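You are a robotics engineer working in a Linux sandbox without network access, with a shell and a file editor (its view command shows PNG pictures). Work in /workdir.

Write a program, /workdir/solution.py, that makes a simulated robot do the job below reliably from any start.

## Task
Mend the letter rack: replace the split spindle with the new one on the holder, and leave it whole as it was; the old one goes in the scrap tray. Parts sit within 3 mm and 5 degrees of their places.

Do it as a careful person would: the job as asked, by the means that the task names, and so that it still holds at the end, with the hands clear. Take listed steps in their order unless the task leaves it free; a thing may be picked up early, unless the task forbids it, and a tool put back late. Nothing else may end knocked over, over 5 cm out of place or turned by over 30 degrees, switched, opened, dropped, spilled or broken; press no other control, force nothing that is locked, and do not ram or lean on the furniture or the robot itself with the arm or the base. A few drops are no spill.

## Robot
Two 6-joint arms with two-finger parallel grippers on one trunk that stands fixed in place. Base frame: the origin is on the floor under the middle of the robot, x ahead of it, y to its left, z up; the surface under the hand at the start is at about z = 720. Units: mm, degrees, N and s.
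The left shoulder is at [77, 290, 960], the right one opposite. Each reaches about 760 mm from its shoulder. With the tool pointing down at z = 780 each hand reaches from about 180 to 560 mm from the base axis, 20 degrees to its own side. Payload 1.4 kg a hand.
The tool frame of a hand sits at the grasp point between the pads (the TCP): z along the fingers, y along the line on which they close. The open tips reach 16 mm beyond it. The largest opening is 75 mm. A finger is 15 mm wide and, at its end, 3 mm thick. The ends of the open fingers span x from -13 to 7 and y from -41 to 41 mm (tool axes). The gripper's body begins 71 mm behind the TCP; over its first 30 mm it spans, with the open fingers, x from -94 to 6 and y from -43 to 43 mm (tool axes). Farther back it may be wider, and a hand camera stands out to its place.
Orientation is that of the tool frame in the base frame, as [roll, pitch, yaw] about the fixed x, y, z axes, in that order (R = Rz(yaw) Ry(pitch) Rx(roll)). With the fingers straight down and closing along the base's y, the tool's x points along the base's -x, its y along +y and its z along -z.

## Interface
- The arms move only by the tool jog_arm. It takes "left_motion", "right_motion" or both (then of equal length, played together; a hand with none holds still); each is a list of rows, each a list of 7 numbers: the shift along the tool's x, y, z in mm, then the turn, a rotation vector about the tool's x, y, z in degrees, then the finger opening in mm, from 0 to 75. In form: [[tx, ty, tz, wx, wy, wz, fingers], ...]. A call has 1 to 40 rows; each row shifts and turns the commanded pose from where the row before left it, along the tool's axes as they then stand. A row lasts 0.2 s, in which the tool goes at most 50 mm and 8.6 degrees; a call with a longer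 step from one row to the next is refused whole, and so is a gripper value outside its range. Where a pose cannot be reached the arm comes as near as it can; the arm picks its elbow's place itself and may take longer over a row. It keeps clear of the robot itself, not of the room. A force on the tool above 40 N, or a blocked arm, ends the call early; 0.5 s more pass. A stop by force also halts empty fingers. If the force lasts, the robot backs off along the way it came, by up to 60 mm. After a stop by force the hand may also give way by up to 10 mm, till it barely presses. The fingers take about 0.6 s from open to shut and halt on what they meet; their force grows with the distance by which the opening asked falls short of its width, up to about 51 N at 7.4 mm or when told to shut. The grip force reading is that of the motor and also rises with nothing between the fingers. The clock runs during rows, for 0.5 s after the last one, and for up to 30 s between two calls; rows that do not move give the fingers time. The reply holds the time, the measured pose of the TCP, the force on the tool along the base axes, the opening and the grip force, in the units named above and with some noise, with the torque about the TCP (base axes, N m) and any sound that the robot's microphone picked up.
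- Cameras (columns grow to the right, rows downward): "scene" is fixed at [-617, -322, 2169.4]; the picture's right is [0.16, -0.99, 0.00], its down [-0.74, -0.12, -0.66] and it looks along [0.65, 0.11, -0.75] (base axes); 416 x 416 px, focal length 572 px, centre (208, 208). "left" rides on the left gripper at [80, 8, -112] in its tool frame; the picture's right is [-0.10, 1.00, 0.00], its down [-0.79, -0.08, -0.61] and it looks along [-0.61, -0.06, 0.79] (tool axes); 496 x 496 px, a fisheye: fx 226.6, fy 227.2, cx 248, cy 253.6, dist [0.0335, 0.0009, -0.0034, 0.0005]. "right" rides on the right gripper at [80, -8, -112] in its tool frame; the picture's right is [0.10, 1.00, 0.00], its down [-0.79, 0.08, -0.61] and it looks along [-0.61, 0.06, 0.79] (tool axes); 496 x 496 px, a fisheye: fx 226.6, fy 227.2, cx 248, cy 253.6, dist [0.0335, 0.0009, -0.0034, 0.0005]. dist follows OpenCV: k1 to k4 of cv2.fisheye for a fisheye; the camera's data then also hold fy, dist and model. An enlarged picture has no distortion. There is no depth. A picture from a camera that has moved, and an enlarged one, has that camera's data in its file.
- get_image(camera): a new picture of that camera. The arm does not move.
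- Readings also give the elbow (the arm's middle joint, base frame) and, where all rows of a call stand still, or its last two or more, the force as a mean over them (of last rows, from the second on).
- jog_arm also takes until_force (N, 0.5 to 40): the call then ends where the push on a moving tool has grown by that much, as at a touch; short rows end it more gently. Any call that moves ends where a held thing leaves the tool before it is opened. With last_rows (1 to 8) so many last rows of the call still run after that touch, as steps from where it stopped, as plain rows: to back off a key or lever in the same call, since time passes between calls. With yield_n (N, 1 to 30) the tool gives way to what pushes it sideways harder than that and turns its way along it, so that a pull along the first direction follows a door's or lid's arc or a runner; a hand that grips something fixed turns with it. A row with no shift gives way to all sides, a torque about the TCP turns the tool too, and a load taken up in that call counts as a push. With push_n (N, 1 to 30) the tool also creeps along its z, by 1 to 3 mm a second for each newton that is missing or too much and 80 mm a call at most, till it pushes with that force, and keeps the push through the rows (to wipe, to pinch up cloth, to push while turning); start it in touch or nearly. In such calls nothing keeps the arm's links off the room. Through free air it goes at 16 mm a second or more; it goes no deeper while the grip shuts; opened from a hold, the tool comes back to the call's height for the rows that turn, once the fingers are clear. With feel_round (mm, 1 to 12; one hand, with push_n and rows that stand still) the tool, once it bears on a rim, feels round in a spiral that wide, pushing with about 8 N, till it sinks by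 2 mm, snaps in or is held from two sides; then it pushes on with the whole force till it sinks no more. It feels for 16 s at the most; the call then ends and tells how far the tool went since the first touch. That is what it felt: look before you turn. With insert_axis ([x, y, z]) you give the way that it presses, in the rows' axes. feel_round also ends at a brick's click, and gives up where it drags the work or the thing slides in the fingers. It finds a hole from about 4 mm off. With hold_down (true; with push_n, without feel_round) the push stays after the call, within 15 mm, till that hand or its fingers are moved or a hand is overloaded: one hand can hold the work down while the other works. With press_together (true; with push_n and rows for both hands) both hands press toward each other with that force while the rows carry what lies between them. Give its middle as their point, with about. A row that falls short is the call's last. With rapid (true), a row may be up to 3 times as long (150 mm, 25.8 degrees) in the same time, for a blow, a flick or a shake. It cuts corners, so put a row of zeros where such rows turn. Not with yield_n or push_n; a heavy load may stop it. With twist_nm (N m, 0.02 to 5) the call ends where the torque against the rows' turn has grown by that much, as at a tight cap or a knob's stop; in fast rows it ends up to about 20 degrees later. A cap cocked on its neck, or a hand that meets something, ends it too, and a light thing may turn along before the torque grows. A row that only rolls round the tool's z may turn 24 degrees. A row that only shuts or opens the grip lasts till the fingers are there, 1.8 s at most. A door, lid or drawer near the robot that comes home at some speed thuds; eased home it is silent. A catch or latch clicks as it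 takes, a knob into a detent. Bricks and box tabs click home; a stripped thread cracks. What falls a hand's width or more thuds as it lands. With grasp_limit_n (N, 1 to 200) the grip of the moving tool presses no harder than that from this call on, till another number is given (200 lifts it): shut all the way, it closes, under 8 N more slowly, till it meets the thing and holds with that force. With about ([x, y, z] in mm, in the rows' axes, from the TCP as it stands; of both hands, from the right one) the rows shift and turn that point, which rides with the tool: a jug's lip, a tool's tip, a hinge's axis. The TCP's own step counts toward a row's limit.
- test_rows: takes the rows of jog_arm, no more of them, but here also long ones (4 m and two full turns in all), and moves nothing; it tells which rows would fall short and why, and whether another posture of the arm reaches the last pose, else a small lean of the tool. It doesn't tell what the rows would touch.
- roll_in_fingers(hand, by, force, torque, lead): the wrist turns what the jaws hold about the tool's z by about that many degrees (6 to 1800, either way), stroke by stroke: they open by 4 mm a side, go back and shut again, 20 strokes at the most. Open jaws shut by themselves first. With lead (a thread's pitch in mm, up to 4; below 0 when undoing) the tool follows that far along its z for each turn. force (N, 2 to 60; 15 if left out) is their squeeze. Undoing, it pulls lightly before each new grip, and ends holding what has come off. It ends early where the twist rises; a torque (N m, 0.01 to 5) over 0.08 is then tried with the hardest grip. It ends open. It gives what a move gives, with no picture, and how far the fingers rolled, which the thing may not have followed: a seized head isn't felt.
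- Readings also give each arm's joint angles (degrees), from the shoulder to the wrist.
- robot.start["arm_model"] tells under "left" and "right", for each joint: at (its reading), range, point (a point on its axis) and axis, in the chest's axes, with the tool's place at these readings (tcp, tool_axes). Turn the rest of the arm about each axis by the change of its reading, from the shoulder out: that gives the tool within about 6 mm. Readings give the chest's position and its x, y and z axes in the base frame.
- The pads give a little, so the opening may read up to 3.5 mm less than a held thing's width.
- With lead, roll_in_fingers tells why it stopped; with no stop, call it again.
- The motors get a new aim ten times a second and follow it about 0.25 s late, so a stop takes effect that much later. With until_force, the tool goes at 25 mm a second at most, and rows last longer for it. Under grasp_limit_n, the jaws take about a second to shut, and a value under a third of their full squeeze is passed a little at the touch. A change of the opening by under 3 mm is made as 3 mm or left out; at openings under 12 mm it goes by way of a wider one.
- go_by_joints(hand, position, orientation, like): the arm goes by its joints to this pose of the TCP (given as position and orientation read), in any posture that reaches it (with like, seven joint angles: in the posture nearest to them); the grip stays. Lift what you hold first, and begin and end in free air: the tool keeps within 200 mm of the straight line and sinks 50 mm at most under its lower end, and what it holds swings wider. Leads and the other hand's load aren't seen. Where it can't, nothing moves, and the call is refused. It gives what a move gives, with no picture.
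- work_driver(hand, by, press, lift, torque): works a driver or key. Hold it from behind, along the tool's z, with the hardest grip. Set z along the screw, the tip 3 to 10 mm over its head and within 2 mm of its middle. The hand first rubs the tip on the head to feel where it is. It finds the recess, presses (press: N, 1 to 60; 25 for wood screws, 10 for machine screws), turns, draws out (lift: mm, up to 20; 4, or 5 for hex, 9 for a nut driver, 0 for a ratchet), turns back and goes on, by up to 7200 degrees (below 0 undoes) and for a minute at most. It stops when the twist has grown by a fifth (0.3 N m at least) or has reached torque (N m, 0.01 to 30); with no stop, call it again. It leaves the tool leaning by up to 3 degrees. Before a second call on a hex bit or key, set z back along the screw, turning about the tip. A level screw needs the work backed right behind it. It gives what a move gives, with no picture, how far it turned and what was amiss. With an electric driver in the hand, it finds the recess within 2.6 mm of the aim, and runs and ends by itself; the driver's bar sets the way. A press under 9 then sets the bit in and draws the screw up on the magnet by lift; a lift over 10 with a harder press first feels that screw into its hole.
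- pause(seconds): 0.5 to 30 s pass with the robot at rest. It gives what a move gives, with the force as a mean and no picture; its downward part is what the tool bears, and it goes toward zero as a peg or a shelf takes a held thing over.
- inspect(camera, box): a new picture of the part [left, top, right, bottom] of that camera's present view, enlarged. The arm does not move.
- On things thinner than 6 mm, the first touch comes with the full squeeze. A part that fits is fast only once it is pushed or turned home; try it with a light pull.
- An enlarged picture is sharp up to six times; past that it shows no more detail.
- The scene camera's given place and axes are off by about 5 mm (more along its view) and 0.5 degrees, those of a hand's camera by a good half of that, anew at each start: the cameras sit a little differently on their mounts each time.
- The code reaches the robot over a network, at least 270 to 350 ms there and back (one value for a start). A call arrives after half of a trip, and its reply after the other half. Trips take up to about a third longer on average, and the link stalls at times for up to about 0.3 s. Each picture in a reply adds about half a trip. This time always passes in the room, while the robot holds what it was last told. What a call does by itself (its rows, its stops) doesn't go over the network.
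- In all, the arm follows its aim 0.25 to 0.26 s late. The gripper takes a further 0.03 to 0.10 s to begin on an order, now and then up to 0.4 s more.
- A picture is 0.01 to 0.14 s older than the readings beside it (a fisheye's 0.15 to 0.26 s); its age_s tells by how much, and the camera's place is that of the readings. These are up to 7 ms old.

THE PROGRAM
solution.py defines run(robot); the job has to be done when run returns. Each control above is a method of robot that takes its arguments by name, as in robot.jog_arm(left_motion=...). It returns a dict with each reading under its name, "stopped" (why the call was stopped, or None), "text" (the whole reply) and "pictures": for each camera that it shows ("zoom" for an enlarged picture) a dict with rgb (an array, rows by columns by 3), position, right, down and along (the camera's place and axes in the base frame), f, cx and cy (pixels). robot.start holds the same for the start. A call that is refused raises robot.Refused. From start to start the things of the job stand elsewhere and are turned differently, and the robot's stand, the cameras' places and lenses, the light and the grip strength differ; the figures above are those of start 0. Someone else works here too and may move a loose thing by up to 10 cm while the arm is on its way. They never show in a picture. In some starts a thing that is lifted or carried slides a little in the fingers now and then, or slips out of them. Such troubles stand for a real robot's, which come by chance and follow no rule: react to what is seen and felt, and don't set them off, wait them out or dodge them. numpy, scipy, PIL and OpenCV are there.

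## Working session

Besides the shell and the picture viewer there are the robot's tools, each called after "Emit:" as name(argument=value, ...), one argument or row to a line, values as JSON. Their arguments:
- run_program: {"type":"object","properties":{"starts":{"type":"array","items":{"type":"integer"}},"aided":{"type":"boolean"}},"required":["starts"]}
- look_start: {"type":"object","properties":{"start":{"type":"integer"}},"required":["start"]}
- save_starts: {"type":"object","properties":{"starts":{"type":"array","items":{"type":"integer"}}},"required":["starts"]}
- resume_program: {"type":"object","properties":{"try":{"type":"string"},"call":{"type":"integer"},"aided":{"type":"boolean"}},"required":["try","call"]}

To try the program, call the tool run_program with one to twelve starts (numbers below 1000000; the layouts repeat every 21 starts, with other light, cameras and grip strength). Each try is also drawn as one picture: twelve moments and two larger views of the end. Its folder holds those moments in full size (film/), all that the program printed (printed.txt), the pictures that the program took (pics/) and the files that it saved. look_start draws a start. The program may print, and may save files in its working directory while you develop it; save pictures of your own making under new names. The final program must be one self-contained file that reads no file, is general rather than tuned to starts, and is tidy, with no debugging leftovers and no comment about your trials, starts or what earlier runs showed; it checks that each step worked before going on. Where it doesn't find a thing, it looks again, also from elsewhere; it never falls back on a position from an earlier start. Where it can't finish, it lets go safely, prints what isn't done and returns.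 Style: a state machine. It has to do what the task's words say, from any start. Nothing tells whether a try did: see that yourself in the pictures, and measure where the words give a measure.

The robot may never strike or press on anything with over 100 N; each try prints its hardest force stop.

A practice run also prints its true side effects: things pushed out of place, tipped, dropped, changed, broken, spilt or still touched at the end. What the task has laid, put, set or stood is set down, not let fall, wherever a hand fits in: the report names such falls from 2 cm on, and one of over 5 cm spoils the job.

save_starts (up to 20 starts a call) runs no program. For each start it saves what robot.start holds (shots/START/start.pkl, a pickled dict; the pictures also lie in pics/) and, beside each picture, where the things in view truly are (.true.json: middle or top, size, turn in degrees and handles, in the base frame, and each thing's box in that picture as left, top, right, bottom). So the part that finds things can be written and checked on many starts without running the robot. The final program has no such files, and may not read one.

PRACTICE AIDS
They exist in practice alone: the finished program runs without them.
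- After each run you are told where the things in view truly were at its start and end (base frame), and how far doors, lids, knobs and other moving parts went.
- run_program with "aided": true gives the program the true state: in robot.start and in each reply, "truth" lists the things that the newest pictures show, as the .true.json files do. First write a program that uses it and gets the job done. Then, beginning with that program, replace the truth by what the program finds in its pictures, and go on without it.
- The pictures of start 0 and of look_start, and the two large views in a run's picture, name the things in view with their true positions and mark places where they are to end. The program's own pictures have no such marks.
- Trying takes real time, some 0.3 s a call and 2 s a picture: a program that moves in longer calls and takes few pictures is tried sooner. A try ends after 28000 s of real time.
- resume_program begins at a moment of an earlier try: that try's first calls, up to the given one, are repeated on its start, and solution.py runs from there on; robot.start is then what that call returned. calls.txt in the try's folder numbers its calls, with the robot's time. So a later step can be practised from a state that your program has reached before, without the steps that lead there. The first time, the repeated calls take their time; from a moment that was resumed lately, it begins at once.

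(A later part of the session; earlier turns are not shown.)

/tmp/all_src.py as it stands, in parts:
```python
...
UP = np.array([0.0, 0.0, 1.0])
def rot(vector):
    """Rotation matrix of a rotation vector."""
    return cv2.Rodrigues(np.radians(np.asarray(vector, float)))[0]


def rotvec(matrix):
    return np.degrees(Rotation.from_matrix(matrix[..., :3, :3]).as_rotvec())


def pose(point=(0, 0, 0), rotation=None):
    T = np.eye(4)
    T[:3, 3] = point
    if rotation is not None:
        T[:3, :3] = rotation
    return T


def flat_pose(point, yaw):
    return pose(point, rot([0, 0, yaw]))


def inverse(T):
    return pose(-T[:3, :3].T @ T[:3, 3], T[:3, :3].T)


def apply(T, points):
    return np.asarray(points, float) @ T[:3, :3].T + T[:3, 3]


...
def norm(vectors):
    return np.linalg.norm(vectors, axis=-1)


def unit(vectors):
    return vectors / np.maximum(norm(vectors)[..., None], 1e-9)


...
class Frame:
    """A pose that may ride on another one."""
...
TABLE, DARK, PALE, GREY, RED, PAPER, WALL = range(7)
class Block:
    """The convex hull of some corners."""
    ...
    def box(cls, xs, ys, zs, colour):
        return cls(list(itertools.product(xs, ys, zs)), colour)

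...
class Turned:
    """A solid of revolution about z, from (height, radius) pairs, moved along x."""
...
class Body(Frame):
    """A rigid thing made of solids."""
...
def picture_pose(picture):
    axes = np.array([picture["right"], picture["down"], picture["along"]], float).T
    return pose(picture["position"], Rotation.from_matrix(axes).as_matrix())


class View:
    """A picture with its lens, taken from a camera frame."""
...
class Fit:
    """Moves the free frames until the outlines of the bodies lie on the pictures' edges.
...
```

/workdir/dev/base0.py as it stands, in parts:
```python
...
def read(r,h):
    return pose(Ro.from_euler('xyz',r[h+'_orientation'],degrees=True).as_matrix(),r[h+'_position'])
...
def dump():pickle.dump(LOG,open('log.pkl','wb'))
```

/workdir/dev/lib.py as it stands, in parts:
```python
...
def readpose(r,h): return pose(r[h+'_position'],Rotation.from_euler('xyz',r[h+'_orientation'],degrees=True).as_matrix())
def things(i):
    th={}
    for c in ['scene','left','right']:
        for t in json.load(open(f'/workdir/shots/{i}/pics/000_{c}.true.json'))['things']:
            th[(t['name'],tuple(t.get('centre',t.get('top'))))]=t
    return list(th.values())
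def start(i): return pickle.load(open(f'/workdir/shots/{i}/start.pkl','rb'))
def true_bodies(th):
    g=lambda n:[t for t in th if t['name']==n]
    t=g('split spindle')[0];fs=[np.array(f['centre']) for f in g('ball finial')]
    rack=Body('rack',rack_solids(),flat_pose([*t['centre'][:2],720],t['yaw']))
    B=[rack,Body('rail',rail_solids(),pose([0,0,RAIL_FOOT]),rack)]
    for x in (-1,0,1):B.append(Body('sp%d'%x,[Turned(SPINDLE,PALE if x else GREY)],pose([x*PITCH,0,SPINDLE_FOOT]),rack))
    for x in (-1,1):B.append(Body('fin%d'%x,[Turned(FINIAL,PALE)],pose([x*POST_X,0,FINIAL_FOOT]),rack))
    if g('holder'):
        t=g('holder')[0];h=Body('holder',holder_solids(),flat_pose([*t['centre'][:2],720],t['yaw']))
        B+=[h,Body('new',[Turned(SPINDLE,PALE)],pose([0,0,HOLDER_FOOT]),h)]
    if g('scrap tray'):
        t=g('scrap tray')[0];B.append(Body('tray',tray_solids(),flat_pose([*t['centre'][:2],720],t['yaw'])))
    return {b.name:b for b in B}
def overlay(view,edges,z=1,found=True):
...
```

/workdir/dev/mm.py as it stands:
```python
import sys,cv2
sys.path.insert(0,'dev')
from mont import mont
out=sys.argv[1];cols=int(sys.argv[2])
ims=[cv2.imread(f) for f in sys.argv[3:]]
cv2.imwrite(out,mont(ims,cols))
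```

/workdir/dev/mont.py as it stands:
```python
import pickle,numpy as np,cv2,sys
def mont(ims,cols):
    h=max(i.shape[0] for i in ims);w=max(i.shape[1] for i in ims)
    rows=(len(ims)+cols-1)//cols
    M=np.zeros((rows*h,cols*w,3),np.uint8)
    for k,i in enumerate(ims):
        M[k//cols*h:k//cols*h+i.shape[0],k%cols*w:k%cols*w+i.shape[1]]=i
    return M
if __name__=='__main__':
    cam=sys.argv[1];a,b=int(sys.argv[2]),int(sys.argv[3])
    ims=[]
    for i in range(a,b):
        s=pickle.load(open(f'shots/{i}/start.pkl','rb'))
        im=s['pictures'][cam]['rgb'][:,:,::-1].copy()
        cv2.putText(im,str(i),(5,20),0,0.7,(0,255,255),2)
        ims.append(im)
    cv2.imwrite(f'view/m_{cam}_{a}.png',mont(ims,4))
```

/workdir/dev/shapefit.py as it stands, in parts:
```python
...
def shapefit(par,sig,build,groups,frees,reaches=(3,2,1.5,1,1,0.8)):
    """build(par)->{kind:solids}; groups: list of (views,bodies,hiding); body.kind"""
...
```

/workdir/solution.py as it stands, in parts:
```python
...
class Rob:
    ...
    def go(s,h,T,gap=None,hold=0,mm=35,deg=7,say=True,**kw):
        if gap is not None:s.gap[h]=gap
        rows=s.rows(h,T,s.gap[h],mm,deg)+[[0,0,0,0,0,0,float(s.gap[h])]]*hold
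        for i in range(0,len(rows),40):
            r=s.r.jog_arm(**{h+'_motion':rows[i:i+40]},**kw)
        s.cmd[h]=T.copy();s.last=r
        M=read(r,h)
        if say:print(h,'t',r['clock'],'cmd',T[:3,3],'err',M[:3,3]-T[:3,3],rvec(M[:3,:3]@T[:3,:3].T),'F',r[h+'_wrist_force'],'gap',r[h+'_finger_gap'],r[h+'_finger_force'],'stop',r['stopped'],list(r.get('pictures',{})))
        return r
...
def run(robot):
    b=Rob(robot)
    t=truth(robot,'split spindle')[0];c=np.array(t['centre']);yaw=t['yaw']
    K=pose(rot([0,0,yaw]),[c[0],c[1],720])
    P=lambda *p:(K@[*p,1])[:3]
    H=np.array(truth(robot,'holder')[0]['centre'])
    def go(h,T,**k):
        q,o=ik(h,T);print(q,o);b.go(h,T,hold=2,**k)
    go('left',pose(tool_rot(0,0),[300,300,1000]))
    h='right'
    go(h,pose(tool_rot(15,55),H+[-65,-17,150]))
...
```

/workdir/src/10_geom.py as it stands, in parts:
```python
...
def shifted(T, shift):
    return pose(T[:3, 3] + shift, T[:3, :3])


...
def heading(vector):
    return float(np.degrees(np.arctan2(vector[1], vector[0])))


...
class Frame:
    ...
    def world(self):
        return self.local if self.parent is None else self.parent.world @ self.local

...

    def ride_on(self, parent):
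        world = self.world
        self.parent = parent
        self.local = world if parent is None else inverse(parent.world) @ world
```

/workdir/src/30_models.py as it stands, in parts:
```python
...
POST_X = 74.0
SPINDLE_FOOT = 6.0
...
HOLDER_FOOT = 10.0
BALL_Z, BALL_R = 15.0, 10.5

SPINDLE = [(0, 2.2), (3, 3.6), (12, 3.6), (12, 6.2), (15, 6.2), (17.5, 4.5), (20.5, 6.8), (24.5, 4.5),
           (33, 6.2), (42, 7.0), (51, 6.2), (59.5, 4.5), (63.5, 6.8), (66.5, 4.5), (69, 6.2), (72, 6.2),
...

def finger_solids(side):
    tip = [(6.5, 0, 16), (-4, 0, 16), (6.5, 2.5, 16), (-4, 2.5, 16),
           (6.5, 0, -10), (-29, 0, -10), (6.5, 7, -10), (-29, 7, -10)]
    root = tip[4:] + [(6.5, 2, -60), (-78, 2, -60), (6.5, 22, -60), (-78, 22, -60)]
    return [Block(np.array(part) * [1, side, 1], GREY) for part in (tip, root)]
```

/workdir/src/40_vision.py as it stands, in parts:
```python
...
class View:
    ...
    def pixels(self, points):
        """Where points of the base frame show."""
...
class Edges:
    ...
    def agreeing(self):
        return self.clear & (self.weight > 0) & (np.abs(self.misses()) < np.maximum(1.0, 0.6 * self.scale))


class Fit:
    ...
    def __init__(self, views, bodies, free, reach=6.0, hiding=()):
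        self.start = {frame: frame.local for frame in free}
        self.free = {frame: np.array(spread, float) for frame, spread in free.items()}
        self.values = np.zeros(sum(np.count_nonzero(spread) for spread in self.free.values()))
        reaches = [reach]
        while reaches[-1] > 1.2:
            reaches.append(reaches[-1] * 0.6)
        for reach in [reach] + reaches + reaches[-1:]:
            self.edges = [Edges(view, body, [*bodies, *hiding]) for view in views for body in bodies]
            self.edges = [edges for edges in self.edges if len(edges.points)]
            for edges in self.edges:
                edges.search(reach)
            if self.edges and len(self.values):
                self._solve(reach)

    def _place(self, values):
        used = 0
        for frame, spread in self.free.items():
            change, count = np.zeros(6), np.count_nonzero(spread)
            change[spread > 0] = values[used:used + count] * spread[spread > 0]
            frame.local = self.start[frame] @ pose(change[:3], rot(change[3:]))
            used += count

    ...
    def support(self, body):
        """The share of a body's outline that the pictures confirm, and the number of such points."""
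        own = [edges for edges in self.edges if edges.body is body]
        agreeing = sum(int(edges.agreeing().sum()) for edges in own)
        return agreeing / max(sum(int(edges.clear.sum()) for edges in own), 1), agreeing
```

View /workdir/view/a.png

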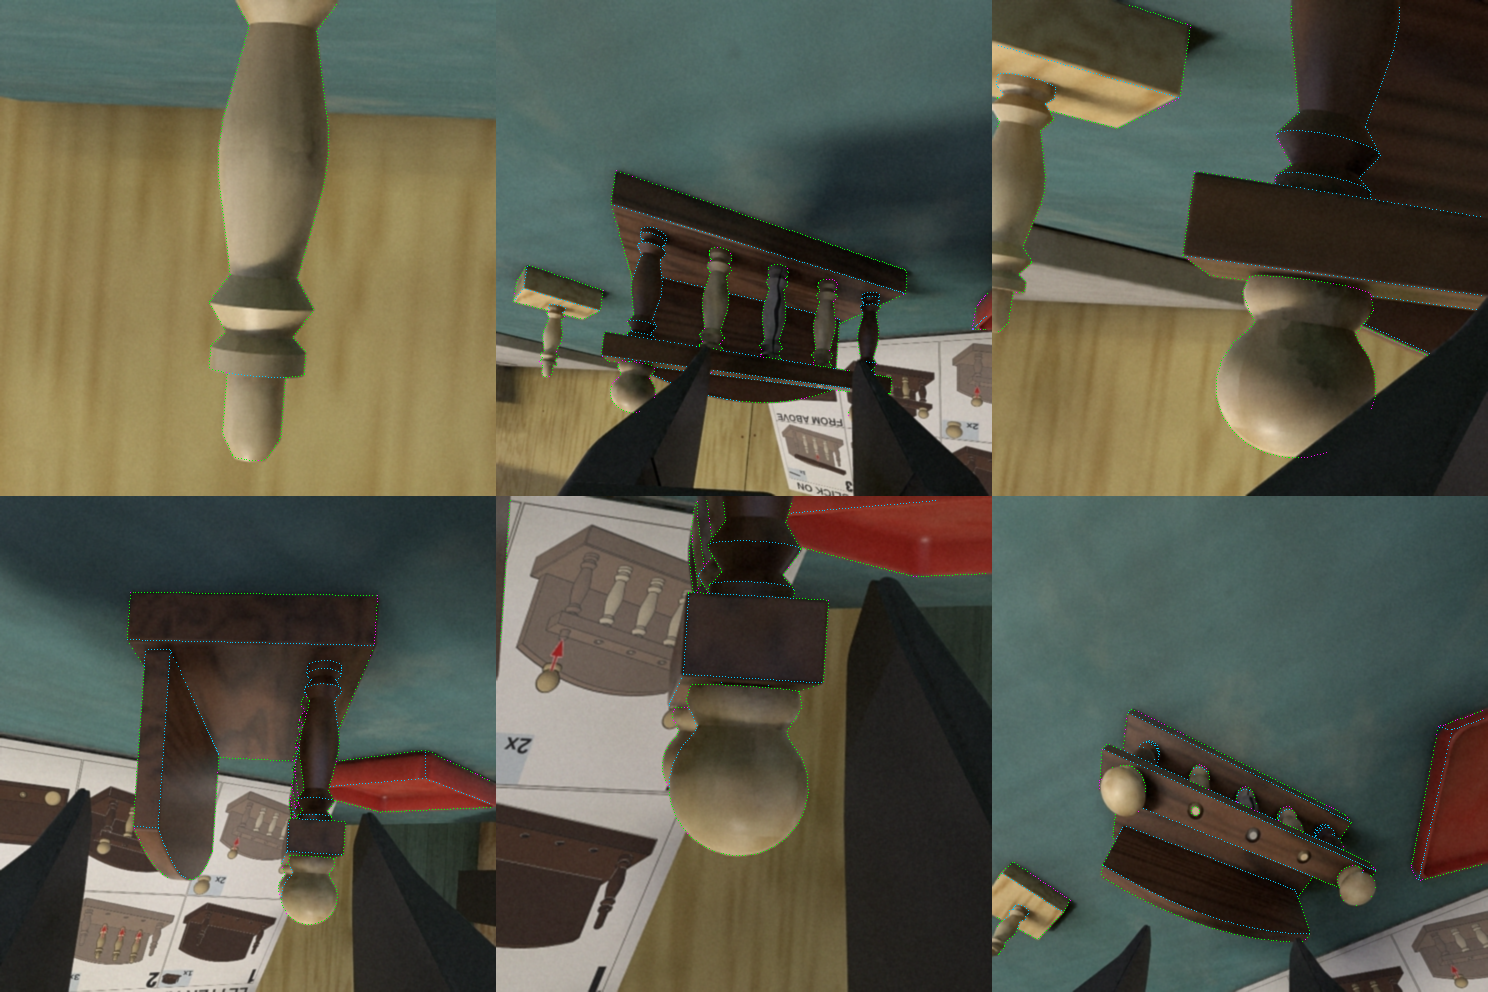

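```bash
cd /workdir; python3 - <<'E'
import re
s=open('src/30_models.py').read()
a=s.index('SPINDLE = [');b=s.index('def finger_solids')
s=s[:a]+'''HALF_SPINDLE = [(0, 2.4), (3, 4), (12, 4), (12, 6.5), (15, 6.5), (17, 4.6), (21, 7.2), (25, 4.6), (38, 7.25)]
SPINDLE = HALF_SPINDLE + [(42, 7.5)] + [(84 - z, r) for z, r in HALF_SPINDLE[::-1]]
POST = [(z + SPINDLE_FOOT, r) for z, r in SPINDLE[3:-2]] + [(101, 4), (104, 2.4)]
FINIAL = [(0, 8.2), (2.4, 8.8), (6.3, 6.7)] + [
    (BALL_Z + BALL_R * np.sin(a), BALL_R * np.cos(a)) for a in np.radians(np.linspace(-45, 90, 10))]


def rack_solids():
    board = [(x, 103.5 - 19.6 * (x / 84.8) ** 2) for x in np.linspace(-84.8, 84.8, 13)]
    board += [(-84.8, 17.6), (84.8, 17.6)]
    return [Block.box((-92.4, 92.4), (-15.5, 72), (0, 17.6), DARK),
            Block([(x, y, z) for x, z in board for y in (57.7, 67.2)], DARK),
            Turned(POST, DARK, -POST_X), Turned(POST, DARK, POST_X)]


def rail_solids():
    return [Block.box((-88.9, 88.9), (-9.85, 9.85), (0.1, 11.85), DARK)]


def holder_solids():
    return [Block.box((-29.75, 29.75), (-29.75, 29.75), (0, 21.8), PALE)]


def tray_solids():
    rings = [itertools.product((-x, x), (-y, y), [z]) for x, y, z in ((73, 58, 0), (75, 59.7, 21))]
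    return [Block([*rings[0], *rings[1]], RED)]


'''+s[b:]
s=s.replace('BALL_Z, BALL_R = 15.0, 10.5','BALL_Z, BALL_R = 15.1, 10.5')
open('src/30_models.py','w').write(s)
E
cat > dev/f3.py <<'E'
from shapefit import *
L=pickle.load(open('runs/007_start13/log.pkl','rb'))
ZS=[16,13,5,-5,-15,-30,-45]
par={}
for k,z in enumerate(ZS):
    par['xf%d'%k]=6.5-(k==0);par['xb%d'%k]=-4-(16-z)*0.97;par['yi%d'%k]=max(0,(-10-z)*0.05);par['yo%d'%k]=[2,3,4.5,6.5,10.5,16.5,21][k]
def solids(p,s):
    ring=lambda k:[(p[a+str(k)],s*(p[b+str(k)]),ZS[k]) for a in('xf','xb') for b in('yi','yo')]
    return [Block(ring(k)+ring(k+1),GREY) for k in range(len(ZS)-1)]
def build(p): return {'fp':solids(p,1),'fm':solids(p,-1)}
sig={n:2. for n in par}
for k in range(4):sig['yi%d'%k]=.3
S=build(par)
def fingers(hand,gap):
    F=[]
    for s,k in ((1,'fp'),(-1,'fm')):
        b=Body('f',S[k],pose([0,s*gap/2,0]),hand);b.kind=k;F.append(b)
    return F
groups=[];frees={};AV=[];cams=[]
for i in range(0,12):
    s=start(i)
    for h in('left','right'):
        T=readpose(s,h);hand=Frame(T);off=Frame(None,hand);cam=Frame(inverse(T)@picture_pose(s['pictures'][h]),off)
        F=fingers(hand,s[h+'_finger_gap']);V=[View(s['pictures'][h],cam)]
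        Fit(V,F,{off:[2.5,2.5,2.5,0,0,0]},5)
        off.acc=np.r_[off.local[:3,3],0,0,0]
        groups.append((V,F,[]));frees[off]=[2,2,2,0,0,0];AV+=V;cams.append(off)
T=readpose(L[0]['last'],'right');hand=Frame(T);off=Frame(None,hand);cam=Frame(inverse(T)@picture_pose(L[0]['pic']),off)
F=fingers(hand,74.9);V=[View(L[k]['pic'],cam) for k in (0,1,4,5,6,10,11,13,16,19)]
Fit(V,F,{off:[2.5,2.5,2.5,0,0,0]},5);off.acc=np.r_[off.local[:3,3],0,0,0];groups.append((V,F,[]));frees[off]=[2,2,2,0,0,0];ZV=V
for ks in ([16],[17,18],[19],[20]):
    e=L[ks[0]];h2=Frame(readpose(e['last'],'left'));c2=Frame(picture_pose(e['pic']));hr=Frame(readpose(e['last'],'right'))
    F=fingers(h2,e['last']['left_finger_gap']);H=fingers(hr,75);V=[View(L[k]['pic'],c2) for k in ks]
    Fit(V,F,{h2:[8,8,8,3,3,3]},15,H);groups.append((V,F,H));frees[h2]=[2,2,2,1,1,1];ZV=ZV+V
E=shapefit(par,sig,build,groups,frees,(3,2,1.5,1,1))
O=np.array([c.local[:3,3] for c in cams]);print(O.mean(0),O.std(0),off.local[:3,3])
pickle.dump(par,open('/tmp/fpar.pkl','wb'))
cv2.imwrite('view/a.png',mont([overlay(v,E) for v in (AV[0],ZV[1],ZV[6],ZV[8],ZV[12],ZV[13])],3))
E
time python3 dev/f3.py
```

```text
xf0=6.31(0.24) xb0=-4.63(0.44) yi0=-0.01(0.07) yo0=2.72(0.23) xf1=6.39(0.26) xb1=-7.86(0.31) yi1=0.13(0.08) yo1=3.46(0.17) xf2=6.44(0.25) xb2=-15.15(0.28) yi2=0.10(0.08) yo2=4.76(0.14) xf3=6.40(0.24) xb3=-24.22(0.29) yi3=0.55(0.09) yo3=6.43(0.14) xf4=6.42(0.24) xb4=-33.34(0.31) yi4=1.27(0.09) yo4=9.18(0.15) xf5=6.26(0.25) xb5=-47.38(0.36) yi5=2.26(0.11) yo5=15.77(0.18) xf6=6.05(0.27) xb6=-62.27(0.52) yi6=3.39(0.16) yo6=22.29(0.22)
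[ 0.03 -0.06  0.85] [2.53 1.55 3.28] [-0.54 -0.04  2.26]
real	0m26.099s
user	0m26.760s
sys	0m0.483s
```

View /workdir/view/a.png

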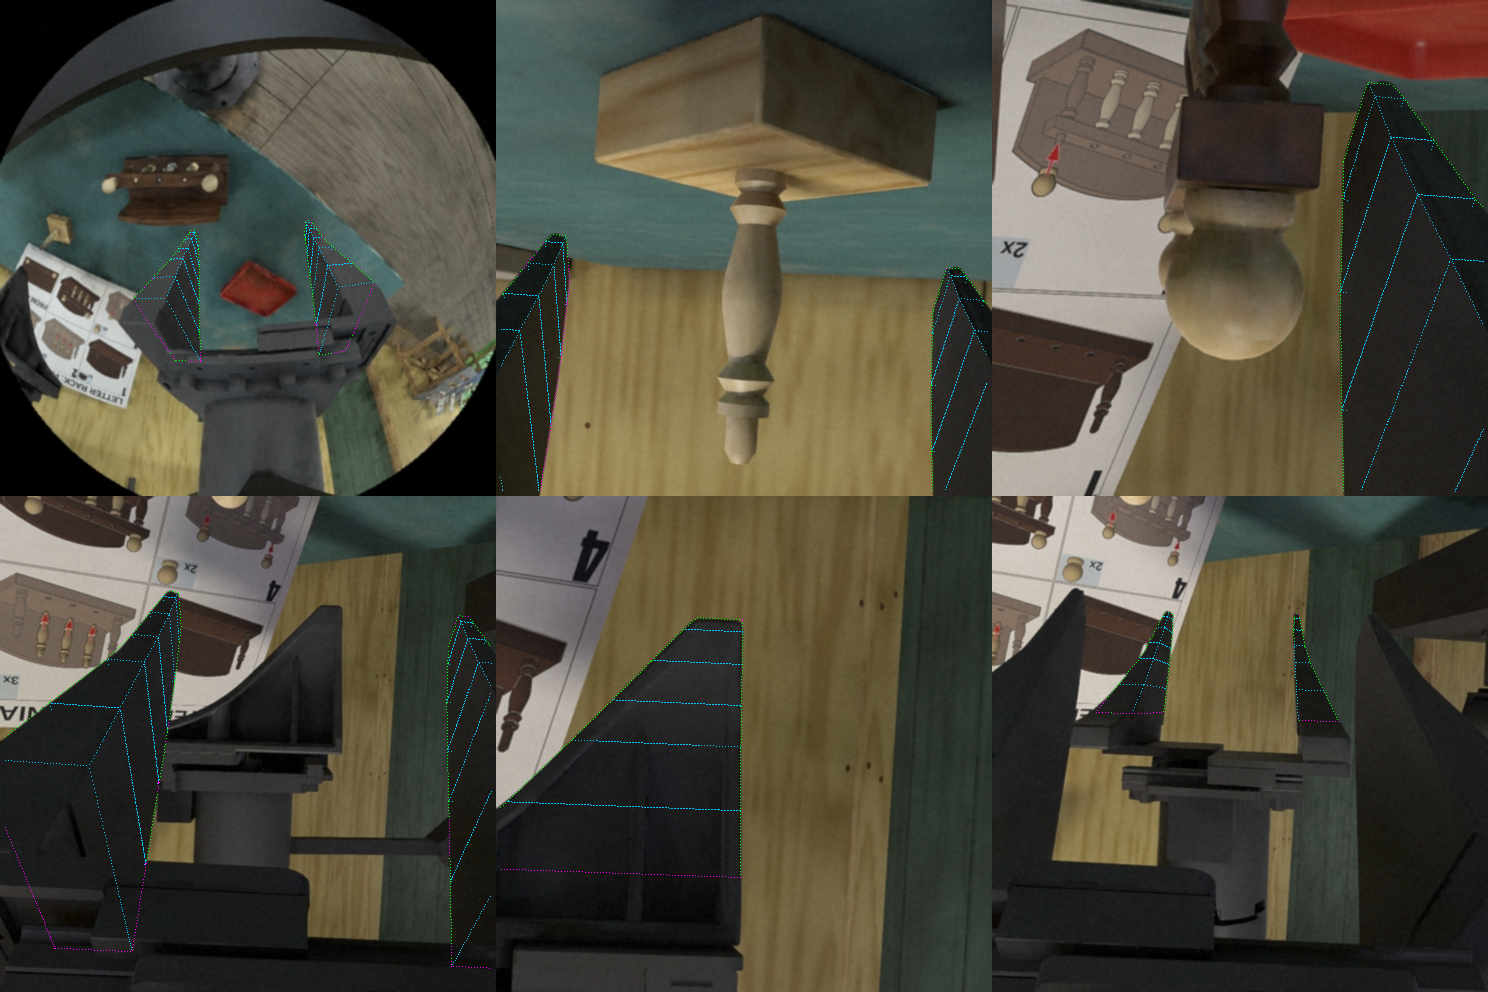

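```bash
cd /workdir; python3 - <<'E'
s=open('src/30_models.py').read()
s=s[:s.index('def finger_solids')]+'''# A finger's sections: z, the x of its back, and the y of its inner and outer face.
FINGER = [(16, -4.8, 0, 2.8), (3, -17, 0, 5.1), (-5, -24.2, 0.5, 6.4), (-15, -33.3, 1.3, 9.2), (-54, -71, 4, 26.2)]


def finger_solids(side):
    rings = [[(x, side * y, z) for x in (6.4, back) for y in faces] for z, back, *faces in FINGER]
    return [Block(a + b, GREY) for a, b in zip(rings, rings[1:])]


def palm_solids():
    """The gripper behind its fingers: carriage, motor and camera stalk."""
    return [Block.box((-92, 6.4), (-45, 45), (-82, -53), GREY),
            Block.box((-76, -14), (-30, 30), (-200, -82), GREY)]


'''
s=s.replace('carriage, motor and camera stalk','carriage and motor')
open('src/30_models.py','w').write(s)
E
cat > src/50_kinematics.py <<'E'
# ----------------------------------------------------------------------------
# The arms' kinematics
# ----------------------------------------------------------------------------

SIDES = {"left": 1, "right": -1}
JOINTS = [0, 1, 3, 4, 5, 6]
STIFFNESS = np.array([80, 80, 80, 10, 10, 10]) * 1e3 * np.pi / 180  # N mm per degree


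def hand_rotation(azimuth, tilt, roll=0.0):
    """Fingers leaning from straight down by tilt towards azimuth; they close level when roll is 0."""
    return rot([0, 0, azimuth]) @ rot([0, -tilt, 0]) @ np.diag([-1.0, 1, -1]) @ rot([0, 0, roll])


class Arm:
    """Forward and inverse kinematics, from the robot's own description of an arm."""

    def __init__(self, start, name):
        model = start["arm_model"][name]
        chest = pose(start["chest position"], np.array(start["chest axes"]).T)
        self.side = SIDES[name]
        self.at = np.array(model["at"])[JOINTS]
        self.limits = np.array(model["range"])[JOINTS]
        self.points = apply(chest, np.array(model["point"])[JOINTS])
        self.axes = unit(np.array(model["axis"])[JOINTS]) @ chest[:3, :3].T
        self.tool = chest @ pose(model["tcp"], Rotation.from_matrix(np.array(model["tool_axes"]).T).as_matrix())
        square, points, _ = self.chain([0, 0, 90, 90, 90, 0])
        self.base = np.r_[points[0, :2], points[1, 2]]
        self.offset = points[1, 0] - points[0, 0]
        self.upper = points[2, 2] - points[1, 2]
        self.fore = (points[3] - points[2])[[0, 2]]
        self.link = points[3, 2] - points[4, 2]
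        self.wrist = apply(inverse(square), np.r_[points[5, :2], points[4, 2]])

    def chain(self, angles):
        """The tool's pose, and a point and the direction of each joint's axis."""
        T, points, axes = np.eye(4), [], []
        for point, axis, turn in zip(self.points, self.axes, np.asarray(angles) - self.at):
            points.append(apply(T, point))
            axes.append(T[:3, :3] @ axis)
            R = rot(axis * turn)
            T = T @ pose(point - R @ point, R)
        return T @ self.tool, np.array(points), np.array(axes)

    def forward(self, angles):
        return self.chain(angles)[0]

    def solve(self, T):
        """Joint angles for poses, the least room to a joint's end (below 0: out of reach), and the
        places of the elbow and the two wrist joints."""
        R = T[..., :3, :3]
        wrist = T[..., :3, 3] + R @ self.wrist - self.base
        out = unit(wrist * [1, 1, 0])
        fingers = R[..., 2]
        pitch = np.arctan2((fingers * out).sum(-1), -fingers[..., 2])
        aside = np.arcsin(np.clip((fingers * np.cross(UP, out)).sum(-1), -1, 1))
        far = norm(wrist[..., :2]) - self.offset - self.link * np.sin(pitch)
        high = wrist[..., 2] + self.link * np.cos(pitch)
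        fore = norm(self.fore)
        cosine = (far ** 2 + high ** 2 - self.upper ** 2 - fore ** 2) / (2 * self.upper * fore)
        bend = np.arccos(np.clip(cosine, -1, 1))
        shoulder = np.arctan2(far, high) - np.arctan2(fore * np.sin(bend), self.upper + fore * np.cos(bend))
        elbow = bend + np.arctan2(self.fore[1], self.fore[0])
        axis = out * np.cos(pitch)[..., None] + UP * np.sin(pitch)[..., None]
        roll = np.arctan2((R[..., 1] * axis).sum(-1), -(R[..., 0] * axis).sum(-1))
        angles = np.degrees(np.stack([
            -self.side * np.arctan2(out[..., 1], out[..., 0]), shoulder, elbow,
            np.pi - pitch - shoulder - elbow, np.pi / 2 + self.side * aside, -self.side * roll], -1))
        room = np.minimum(angles - self.limits[:, 0], self.limits[:, 1] - angles).min(-1)
        room = np.minimum(room, np.degrees(bend) - 14 - 100 * np.maximum(cosine - 1, 0))
        spots = [(self.upper * np.sin(shoulder), self.upper * np.cos(shoulder)), (far, high)]
        joints = [out * (self.offset + a)[..., None] + UP * b[..., None] for a, b in spots] + [wrist]
        return angles, room, np.stack(joints, -2) + self.base

    def give(self, angles, point, force):
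        """How far the joints' aims must lead for the hand to push with a force at a point."""
        _, points, axes = self.chain(angles)
        return (np.cross(point - points, force) * axes).sum(1) / STIFFNESS


E
cat > dev/f4.py <<'E'
from lib import *
s=start(13)
A={h:Arm(s,h) for h in SIDES}
a=A['right'];print(a.base,a.offset,a.upper,a.fore,a.link,a.wrist)
for h in SIDES:
    q=[20,30,70,50,70,40];T=A[h].forward(q);print(A[h].solve(T)[0],A[h].solve(T)[1],A[h].solve(T)[2][:2]-A[h].chain(q)[1][2:4])
L=pickle.load(open('runs/007_start13/log.pkl','rb'))
L5=pickle.load(open('runs/005_start13/log.pkl','rb'))
L5=[dict(h=h,box=bx,pic=list(r['pictures'].values())[0],last=last) for h,bx,r,last in L5]
B=true_bodies(things(13));B['holder'].local=flat_pose([622.6,-148.9,720],-22.8)
for LL,grp in [(L,[0,1]),(L,[4,5,6]),(L,[9,10,11]),(L,[12,13,14]),(L,[15]),(L5,[0,1]),(L5,[2,3]),(L5,[4,5,6])]:
    T=readpose(LL[grp[0]]['last'],'right');hand=Frame(T);off=Frame(None,hand)
    cam=Frame(inverse(T)@picture_pose(LL[grp[0]]['pic']),off)
    fing=[Body('f',finger_solids(s),pose([0,s*37.5,0]),hand) for s in (1,-1)];palm=Body('p',palm_solids(),None,hand)
    V=[View(LL[k]['pic'],cam) for k in grp]
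    Fit(V,fing,{off:[3,3,3,0,0,0]},5,[palm])
    Fit(V[:1],list(B.values()),{hand:[8,8,8,3,3,3]},12,fing+[palm])
    Fit(V,list(B.values()),{hand:[8,8,8,3,3,3]},2,fing+[palm])
    print(off.local[:3,3],hand.point-T[:3,3],rotvec(inverse(T)@hand.world),a.solve(T)[0],a.solve(hand.world)[0]-a.solve(T)[0])
E
python3 dev/f4.py
```

```text
[  60.02 -299.88  960.1 ] 20.01923983521519 264.0289576219519 [245.    59.96] 73.98622291718948 [ -43.98   -0.04 -166.32]
[19.97 29.97 70.04 49.99 70.   39.99] 38.01405868696943 [[-0.02  0.04  0.02]
 [-0.02  0.05 -0.03]]
[20.03 30.   70.   50.01 70.01 40.  ] 37.992088209333495 [[-0.01  0.02  0.  ]
 [ 0.   -0.01  0.01]]
[-0.54 -0.03  2.12] [-0.66 -4.73 -6.14] [-1.73  1.23 -1.21] [ 15.24  43.3  110.12 -28.32  90.32   0.37] [-1.14  0.7  -0.62  1.17 -2.64 -1.9 ]
[-0.52 -0.39  2.25] [ 1.62 -7.82 -7.36] [-1.47  2.46 -2.58] [ 49.38  24.46 126.83 -17.54 111.65  19.71] [-1.81  0.49 -0.19  1.24 -3.45 -3.25]
[-0.54 -0.8   2.39] [ 1.83 -5.56  3.  ] [-1.38 -1.85 -0.34] [ 10.57  36.12 104.4   21.31  42.68 -66.12] [-1.57  1.05 -2.07  3.6  -2.69 -3.27]
[-0.57 -0.6   2.26] [-0.07 -7.61 -1.92] [-1.61  2.24 -1.27] [37.28 58.87 35.55 73.73 93.34 16.9 ] [-1.28  1.6  -2.61  2.68 -2.4  -2.46]
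[-0.74 -0.69  2.06] [-0.65 -4.36  1.3 ] [-1.91 -1.5  -0.75] [ 22.47  13.19 111.74  30.15  45.26 -56.74] [-1.49  0.86 -1.09  2.87 -2.88 -3.6 ]
[0.02 0.32 1.5 ] [-0.1  -6.69 -0.88] [-1.26  2.36 -1.23] [36.73 57.56 37.04 85.21 89.88 32.33] [-1.3   0.98 -1.21  1.63 -2.28 -2.56]
[-0.02 -0.21  1.45] [-0.14 -6.49 -1.07] [-1.28  2.32 -1.29] [36.7  56.04 48.88 74.66 89.91 32.4 ] [-1.28  0.85 -0.9   1.41 -2.29 -2.59]
[-1.15  0.43  1.64] [-0.24 -9.2  -6.39] [-0.61  2.87 -2.37] [ 50.09  23.62 114.63  15.41 113.92  39.88] [-1.78  0.44  0.12  0.81 -3.02 -3.33]
```

```bash
cd /workdir; python3 - <<'E'
s=open('src/10_geom.py').read()
s=s.replace('''    def ride_on(self, parent):''','''    def state(self):
        return self.local

    def adjust(self, state, change):
        """Sets the frame to an earlier state, changed along and about its own axes."""
        self.local = state @ pose(change[:3], rot(change[3:]))

    def ride_on(self, parent):''')
open('src/10_geom.py','w').write(s)
s=open('src/40_vision.py').read()
s=s.replace("self.start = {frame: frame.local for frame in free}","self.start = {frame: frame.state() for frame in free}")
s=s.replace("frame.local = self.start[frame] @ pose(change[:3], rot(change[3:]))","frame.adjust(self.start[frame], change)")
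s=s.replace("change, count = np.zeros(6), np.count_nonzero(spread)","change, count = np.zeros(len(spread)), np.count_nonzero(spread)")
open('src/40_vision.py','w').write(s)
E
cat > src/60_hand.py <<'E'
# ----------------------------------------------------------------------------
# A hand: where it truly is, and what it has been told
# ----------------------------------------------------------------------------

def read_pose(reply, name):
    rotation = Rotation.from_euler("xyz", reply[name + "_orientation"], degrees=True)
    return pose(reply[name + "_position"], rotation.as_matrix())


class Hand(Frame):
    """The true tool frame: the readings, corrected by joint errors that the pictures reveal."""

    def __init__(self, start, name):
        super().__init__()
        self.name = name
        self.arm = Arm(start, name)
        self.errors = np.zeros(6)
        self.mount = Frame(None, self)
        self.fingers = [Body("finger", finger_solids(side), None, self) for side in (1, -1)]
        self.palm = Body("palm", palm_solids(), None, self)
        self.take(start)
        self.command = self.read
        self.opening = self.gap
        self.camera = Frame(inverse(self.read) @ picture_pose(start["pictures"][name]), self.mount)
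        self.lens = View(start["pictures"][name], self.camera)

    def take(self, reply):
        """Takes over the readings of a reply."""
        self.read = read_pose(reply, self.name)
        self.angles = np.array(reply[self.name + "_joint angles"])[JOINTS]
        self.gap = reply[self.name + "_finger_gap"]
        self.force = np.array(reply[self.name + "_wrist_force"])
        for side, finger in zip((1, -1), self.fingers):
            finger.local = pose([0, side * self.gap / 2, 0])
        self._origin = self.read @ inverse(self.arm.forward(self.angles))
        self.adjust(self.errors, 0.0)

    def state(self):
        return self.errors

    def adjust(self, state, change):
        self.errors = state + change
        self.local = self._origin @ self.arm.forward(self.angles + self.errors)

    @property
    def bodies(self):
        return [*self.fingers, self.palm]

    def reading_for(self, T):
        """What the readings will say when the tool is truly at T."""
        return self.arm.forward(self.arm.solve(T)[0] - self.errors)


E
cat > dev/xp.py <<'E'
# ---- experiment helpers
import pickle
np.set_printoptions(precision=1,suppress=True,linewidth=170)
def overlay(view,edges):
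    im=np.uint8(np.clip(view.rgb,0,255))[:,:,::-1].copy()
    for e in edges:
        if e.view is not view:continue
        px=view.pixels(apply(e.body.world,e.points))
        for p,a,c in zip(px,e.agreeing(),e.clear):
            q=np.round(p).astype(int)
            if 0<=q[0]<im.shape[1] and 0<=q[1]<im.shape[0]:
                im[q[1],q[0]]=(0,255,0) if a else ((255,0,255) if c else (255,200,0))
    return im
class X:
    def __init__(s,robot):
        s.r=robot;s.H={n:Hand(robot.start,n) for n in SIDES};s.L,s.R=s.H['left'],s.H['right'];s.n=0;s.log=[]
        th=robot.start['truth'];g=lambda n:[t for t in th if t['name']==n]
        t=g('split spindle')[0]
        rack=Body('rack',rack_solids(),flat_pose([*t['centre'][:2],720],t['yaw']))
        B=[rack,Body('rail',rail_solids(),pose([0,0,RAIL_FOOT]),rack)]
        for x in (-1,0,1):B.append(Body('sp%d'%x,[Turned(SPINDLE,PALE if x else GREY)],pose([x*PITCH,0,SPINDLE_FOOT]),rack))
        for x in (-1,1):B.append(Body('fin%d'%x,[Turned(FINIAL,PALE)],pose([x*POST_X,0,FINIAL_FOOT]),rack))
        t=g('holder')[0];h=Body('holder',holder_solids(),flat_pose([*t['centre'][:2],720],t['yaw']))
        B+=[h,Body('new',[Turned(SPINDLE,PALE)],pose([0,0,HOLDER_FOOT]),h)]
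        t=g('scrap tray')[0];B.append(Body('tray',tray_solids(),flat_pose([*t['centre'][:2],720],t['yaw'])))
        s.B={b.name:b for b in B};s.rack=rack;s.yaw=heading(rack.world[:3,0])
        s.scene=Frame(picture_pose(robot.start['pictures']['scene']));s.slens=View(robot.start['pictures']['scene'],s.scene)
        for h in s.H.values():
            Fit([h.lens],h.fingers,{h.mount:[3,3,3,0,0,0]},6,[h.palm]);h.first=True
    def P(s,*p):return apply(s.rack.world,p)
    def jog(s,goals,hold=0,mm=35,deg=7,tag='',**kw):
        "goals {hand:(command pose,gap)}"
        n=1
        for h,(T,g) in goals.items():
            n=max(n,int(np.ceil(norm(T[:3,3]-h.command[:3,3])/mm)),int(np.ceil(norm(rotvec(inverse(h.command)@T))/deg)))
        M={}
        for h,(T,g) in goals.items():
            if g is not None:h.opening=g
            A=h.command;rv=rotvec(inverse(A)@T);d=T[:3,3]-A[:3,3]
            M[h.name+'_motion']=[[*map(float,(A[:3,:3]@rot(rv*i/n)).T@d/n),*map(float,rv/n),float(h.opening)] for i in range(n)]+[[0,0,0,0,0,0,float(h.opening)]]*hold
        r=s.r.jog_arm(**M,**kw);s.last=r
        for h in s.H.values():h.take(r)
        for h,(T,g) in goals.items():
            h.command=T
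            if r['stopped'] and 'commanded pose is now' in r['stopped']:h.command=h.read
        extra=[l for l in r['text'].split('\n') if not l.startswith(('left_','right_','clock','chest','left joints','right joints'))]
        if tag is not None:
          for h in goals:print(tag,h.name[0],'t%.0f'%r['clock'],'at',apply(inverse(s.rack.world),h.point),'lag',h.read[:3,3]-h.command[:3,3],'%.1f'%norm(rotvec(inverse(h.command)@h.read)),'F',h.force,'gap',h.gap,r[h.name+'_finger_force'],extra or '')
        elif extra:print(extra)
        return r
    def go(s,h,T,gap=None,**k):
        if h.arm.solve(T)[1]<3:print('REACH',h.arm.solve(T)[:2])
        return s.jog({h:(h.reading_for(T),gap)},**k)
    def up(s,h,d,gap=None,**k):return s.jog({h:(shifted(h.command,np.array(d,float)),gap)},**k)
    def settle(s,h,T,tol=.7,n=8,w=(1,1,.5)):
        for i in range(n):
            e=T[:3,3]-h.point
            if norm(e*w)<tol:break
            s.jog({h:(shifted(h.command,e*.8),None)},tag=None)
        print('settled',i,T[:3,3]-h.point,rotvec(T@inverse(h.world)))
    def pic(s,h,at=None,half=60):
        cam,lens,name=(s.scene,s.slens,'scene') if h is None else (h.camera,h.lens,h.name)
        if at is None:p=s.r.get_image(camera=name)['pictures'][name]
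        else:
            u,v=np.clip(lens.pixels(np.array(at)),half,lens.size-half).astype(int)
            p=s.r.inspect(camera=name,box=[int(u-half),int(v-half),int(u+half),int(v+half)])['pictures']['zoom']
        s.log.append(dict(h=name,pic=p,last={k:v for k,v in s.last.items() if k!='pictures'},cam=cam.world,B={n:b.world for n,b in s.B.items()},H={n:(x.world,x.gap) for n,x in s.H.items()}))
        return View(p,cam)
    def look(s,h,at=None,half=60,free={},tag=''):
        V=[s.pic(h)]+([s.pic(h,at,half)] if at is not None else [])
        hid=s.L.bodies+s.R.bodies;T=h.world
        B=list(s.B.values())
        Fit(V[:1],B,{h:[2]*6 if h.first else [.7]*6,s.rack:[0]*6 if h.first else [3,3,0,0,0,2],s.B['holder']:[2,2,0,0,0,2],s.B['tray']:[2,2,0,0,0,2]},14 if h.first else 6,hid)
        f=Fit(V,B,{h:[.7]*6,s.rack:[1,1,0,0,0,1],**free},2.5,hid);h.first=False
        print('look',tag,h.name[0],h.point-T[:3,3],h.errors,'rack',s.rack.point[:2],'%.1f'%heading(s.rack.world[:3,0]),' '.join('%s %.1f'%(n,f.support(b)[0]) for n,b in s.B.items()))
        for v in V:s.save(overlay(v,f.edges),tag)
        return f
    def save(s,im,tag=''):
        cv2.putText(im,'%d %s'%(s.n,tag),(5,20),0,.6,(0,255,255),2);cv2.imwrite('o%03d.png'%s.n,im);s.n+=1
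    def snap(s,h,at=None,half=60,tag=''):
        v=s.pic(h,at,half);s.save(overlay(v,[]),tag)
    def dump(s):pickle.dump(s.log,open('log.pkl','wb'))
def grasp(point,R,pad=(-4,0,7)):return pose(np.array(point)-R@np.array(pad,float),R)
E
cat > dev/e4.py <<'E'
def run(robot):
    x=X(robot);R,L=x.R,x.L
    x.go(L,pose([300,300,1000],hand_rotation(0,0)))
    G=lambda z=0:grasp(x.P(74,0,105.6+z),hand_rotation(20,0))
    x.go(R,G(60),50);x.look(R)
    x.go(R,G(25),45);x.look(R,x.P(74,0,100))
    x.go(R,G(0),mm=15);x.settle(R,G(0));x.look(R,x.P(74,0,100));x.settle(R,G(0))
    x.up(R,[0,0,0],0,hold=3,tag='shut');x.look(R,x.P(74,0,100))
    for i in range(6):
        x.up(R,[0,0,5],hold=2,tag='pull')
    x.snap(None,x.P(0,20,50),70);x.snap(R)
    for i in range(3):
        x.up(R,[0,0,-10],hold=2,tag='down')
    x.up(R,[0,0,0],45,hold=3)
    x.go(R,G(50));x.look(R)
    x.dump()
E
cat > dev/mk.sh <<'E'
#!/bin/bash
cat /workdir/src/[1-6]*.py /workdir/dev/xp.py /workdir/dev/$1.py > /workdir/solution.py
E
cat > dev/last.sh <<'E'
#!/bin/bash
cd /workdir; d=$(ls -d runs/* | tail -1); echo $d; sed 's/  */ /g; s/\[ /[/g; s/ \]/]/g' $d/printed.txt
E
chmod +x dev/*.sh; dev/mk.sh e4
```

```text
(no output)
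```

Emit:
run_program(
  starts=[13],
  aided=true,
)

```text
start 13: the program ran to its end; ended at 35 s after 27 calls; force stops 0; side effects: none; picture: runs/008_start13/film.png
truly, at the start (base frame, mm): letter rack middle [455.0, 9.0, 772.0], turned -85.0 degrees; spindle middle [424.0, 43.0, 768.0], turned -85.0 degrees; spindle middle [622.0, -148.0, 772.0], turned -22.0 degrees; spindle middle [430.0, -30.0, 768.0], turned -85.0 degrees; top rail middle [427.0, 6.0, 804.0], turned -85.0 degrees; ball finial middle [421.0, 80.0, 823.0], turned -85.0 degrees; ball finial middle [434.0, -67.0, 823.0], turned -85.0 degrees; split spindle middle [427.0, 6.0, 768.0], turned -85.0 degrees; tray top [318.0, 205.0, 724.0], turned -45.0 degrees; scrap tray middle [318.0, 205.0, 731.0], turned -45.0 degrees; letter rack leaflet middle [581.0, 289.0, 853.0], turned -29.0 degrees; holder middle [622.0, -148.0, 731.0], turned -22.0 degrees
truly, at the end (base frame, mm): letter rack middle [451.0, 8.0, 772.0], turned -84.0 degrees; spindle middle [419.0, 42.0, 768.0], turned -84.0 degrees; spindle middle [622.0, -148.0, 772.0], turned -22.0 degrees; spindle middle [428.0, -31.0, 768.0], turned -83.0 degrees; top rail middle [424.0, 5.0, 804.0], turned -84.0 degrees; ball finial middle [415.0, 79.0, 823.0], turned -84.0 degrees; ball finial middle [432.0, -68.0, 823.0], turned -85.0 degrees; split spindle middle [424.0, 5.0, 768.0], turned -84.0 degrees; tray top [318.0, 205.0, 724.0], turned -45.0 degrees; holder middle [622.0, -148.0, 731.0], turned -22.0 degrees; scrap tray middle [318.0, 205.0, 731.0], turned -45.0 degrees; letter rack leaflet middle [581.0, 289.0, 853.0], turned -29.0 degrees
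 l t2 at [-303.5  -99.9  277.7] lag [ 1.1 -0.5 -2.3] 0.4 F [-0.1 -0.5 -0.7] gap 74.9 0.0 
 r t4 at [ 76.4  -5.2 172.8] lag [-1.1 -1.6  0.2] 0.6 F [-4.9 -3.3 -1.5] gap 50.2 0.0 
look  r [ 0.7 -5.6  0.6] [-1.4  0.4 -0.7  1.  -2.5 -2.5] rack [427.    5.9] -85.0 rack 0.9 rail 0.9 sp-1 0.8 sp0 0.6 sp1 0.9 fin-1 0.8 fin1 1.0 holder 1.0 new 0.9 tray 0.9
 r t6 at [ 75.8  -3.4 140.1] lag [ 0.6 -0.8  2.5] 0.5 F [0.6 0.5 1. ] gap 44.8 0.1 
look  r [-0.9 -1.2 -0. ] [-1.5  0.5 -0.7  1.4 -2.5 -2.6] rack [426.9   6.1] -85.1 rack 0.8 rail 1.0 sp-1 0.9 sp0 0.9 sp1 0.9 fin-1 0.9 fin1 1.0 holder 1.0 new 0.8 tray 0.9
 r t9 at [ 75.1  -3.9 115.9] lag [ 0.1 -0.2  3.3] 0.4 F [ 0.1 -0.7  1. ] gap 44.8 0.1 
settled 1 [-0.2 -0.1 -1.1] [-0.3 -0.  -0.2]
look  r [ 0.4 -0.  -0.4] [-1.5  0.7 -1.   1.5 -2.5 -2.6] rack [427.   6.] -85.0 rack 0.7 rail 0.9 sp-1 0.8 sp0 0.8 sp1 1.0 fin-1 1.0 fin1 1.0 holder 1.0 new 0.9 tray 0.9
settled 0 [-0.4 -0.1 -0.7] [-0.2 -0.  -0.2]
shut r t15 at [ 75.7  -5.2 108.5] lag [-1.4 -1.  -1.1] 0.1 F [-0.6 -0.2  1.7] gap 19.4 51.1 
look  r [ 0.   0.2 -0. ] [-1.5  0.8 -1.1  1.6 -2.4 -2.6] rack [427.   6.] -85.1 rack 0.8 rail 0.9 sp-1 0.9 sp0 0.9 sp1 0.9 fin-1 0.8 fin1 0.8 holder 0.9 new 0.9 tray 0.9
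pull r t18 at [ 75.3  -5.2 109.5] lag [-1.6 -0.9 -5.1] 0.3 F [-3.3 -1.3 -1.4] gap 19.4 50.4 
pull r t20 at [ 76.7  -6.7 112. ] lag [-2.9 -2.5 -7.6] 0.7 F [-0.7 -0.8 -2.4] gap 19.4 50.5 
pull r t21 at [ 78.   -8.1 116.4] lag [-4.2 -3.9 -8.2] 1.4 F [-1.5 -1.6 -2.8] gap 19.4 51.5 
pull r t23 at [ 78.5  -8.3 120.6] lag [-4.3 -4.4 -9.1] 1.6 F [-0.8 -0.8 -3.6] gap 19.4 51.0 
pull r t24 at [ 79.3  -9.2 122.7] lag [ -5.1  -5.3 -12. ] 2.0 F [-0.4 -1.1 -3.6] gap 19.4 50.8 
pull r t26 at [ 78.5  -7.9 128.5] lag [ -3.9  -4.3 -11.2] 1.8 F [-1.1  0.3 -3.8] gap 19.4 50.2 
down r t28 at [ 77.9  -7.1 123.1] lag [-3.1 -3.7 -6.5] 1.5 F [ 0.9  0.2 -1. ] gap 19.4 51.2 
down r t29 at [ 76.3  -5.1 117. ] lag [-1.3 -1.9 -2.6] 0.6 F [ 0.1 -0.2 -0.4] gap 19.4 50.8 
down r t31 at [ 75.4  -3.7 112.1] lag [-0.1 -0.8  2.6] 0.2 F [-1.4 -0.2 -0.7] gap 19.4 50.9 
 r t33 at [ 75.4  -3.7 111.3] lag [-0.1 -0.8  1.8] 0.2 F [-1.1 -1.   0.6] gap 45.2 0.0 
 r t34 at [ 76.5  -4.4 157.6] lag [-0.3 -1.6 -5.1] 0.4 F [ 1.6  0.6 -0.1] gap 45.2 0.1 
look  r [ 0.1  1.8 -0.6] [-1.3  0.8 -1.1  1.4 -2.5 -2.6] rack [424.1   4.9] -83.7 rack 1.0 rail 0.9 sp-1 1.0 sp0 0.8 sp1 0.8 fin-1 0.9 fin1 1.0 holder 1.0 new 1.0 tray 0.9
```

```bash
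cd /workdir; dev/last.sh | head -14; d=$(ls -d runs/* | tail -1); f=($(ls $d/o*.png)); python3 dev/mm.py view/a.png 3 ${f[@]:4:6}
```

```text
runs/008_start13
 l t2 at [-303.5 -99.9 277.7] lag [1.1 -0.5 -2.3] 0.4 F [-0.1 -0.5 -0.7] gap 74.9 0.0 
 r t4 at [76.4 -5.2 172.8] lag [-1.1 -1.6 0.2] 0.6 F [-4.9 -3.3 -1.5] gap 50.2 0.0 
look r [0.7 -5.6 0.6] [-1.4 0.4 -0.7 1. -2.5 -2.5] rack [427. 5.9] -85.0 rack 0.9 rail 0.9 sp-1 0.8 sp0 0.6 sp1 0.9 fin-1 0.8 fin1 1.0 holder 1.0 new 0.9 tray 0.9
 r t6 at [75.8 -3.4 140.1] lag [0.6 -0.8 2.5] 0.5 F [0.6 0.5 1.] gap 44.8 0.1 
look r [-0.9 -1.2 -0.] [-1.5 0.5 -0.7 1.4 -2.5 -2.6] rack [426.9 6.1] -85.1 rack 0.8 rail 1.0 sp-1 0.9 sp0 0.9 sp1 0.9 fin-1 0.9 fin1 1.0 holder 1.0 new 0.8 tray 0.9
 r t9 at [75.1 -3.9 115.9] lag [0.1 -0.2 3.3] 0.4 F [0.1 -0.7 1.] gap 44.8 0.1 
settled 1 [-0.2 -0.1 -1.1] [-0.3 -0. -0.2]
look r [0.4 -0. -0.4] [-1.5 0.7 -1. 1.5 -2.5 -2.6] rack [427. 6.] -85.0 rack 0.7 rail 0.9 sp-1 0.8 sp0 0.8 sp1 1.0 fin-1 1.0 fin1 1.0 holder 1.0 new 0.9 tray 0.9
settled 0 [-0.4 -0.1 -0.7] [-0.2 -0. -0.2]
shut r t15 at [75.7 -5.2 108.5] lag [-1.4 -1. -1.1] 0.1 F [-0.6 -0.2 1.7] gap 19.4 51.1 
look r [0. 0.2 -0.] [-1.5 0.8 -1.1 1.6 -2.4 -2.6] rack [427. 6.] -85.1 rack 0.8 rail 0.9 sp-1 0.9 sp0 0.9 sp1 0.9 fin-1 0.8 fin1 0.8 holder 0.9 new 0.9 tray 0.9
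pull r t18 at [75.3 -5.2 109.5] lag [-1.6 -0.9 -5.1] 0.3 F [-3.3 -1.3 -1.4] gap 19.4 50.4 
pull r t20 at [76.7 -6.7 112.] lag [-2.9 -2.5 -7.6] 0.7 F [-0.7 -0.8 -2.4] gap 19.4 50.5 
```

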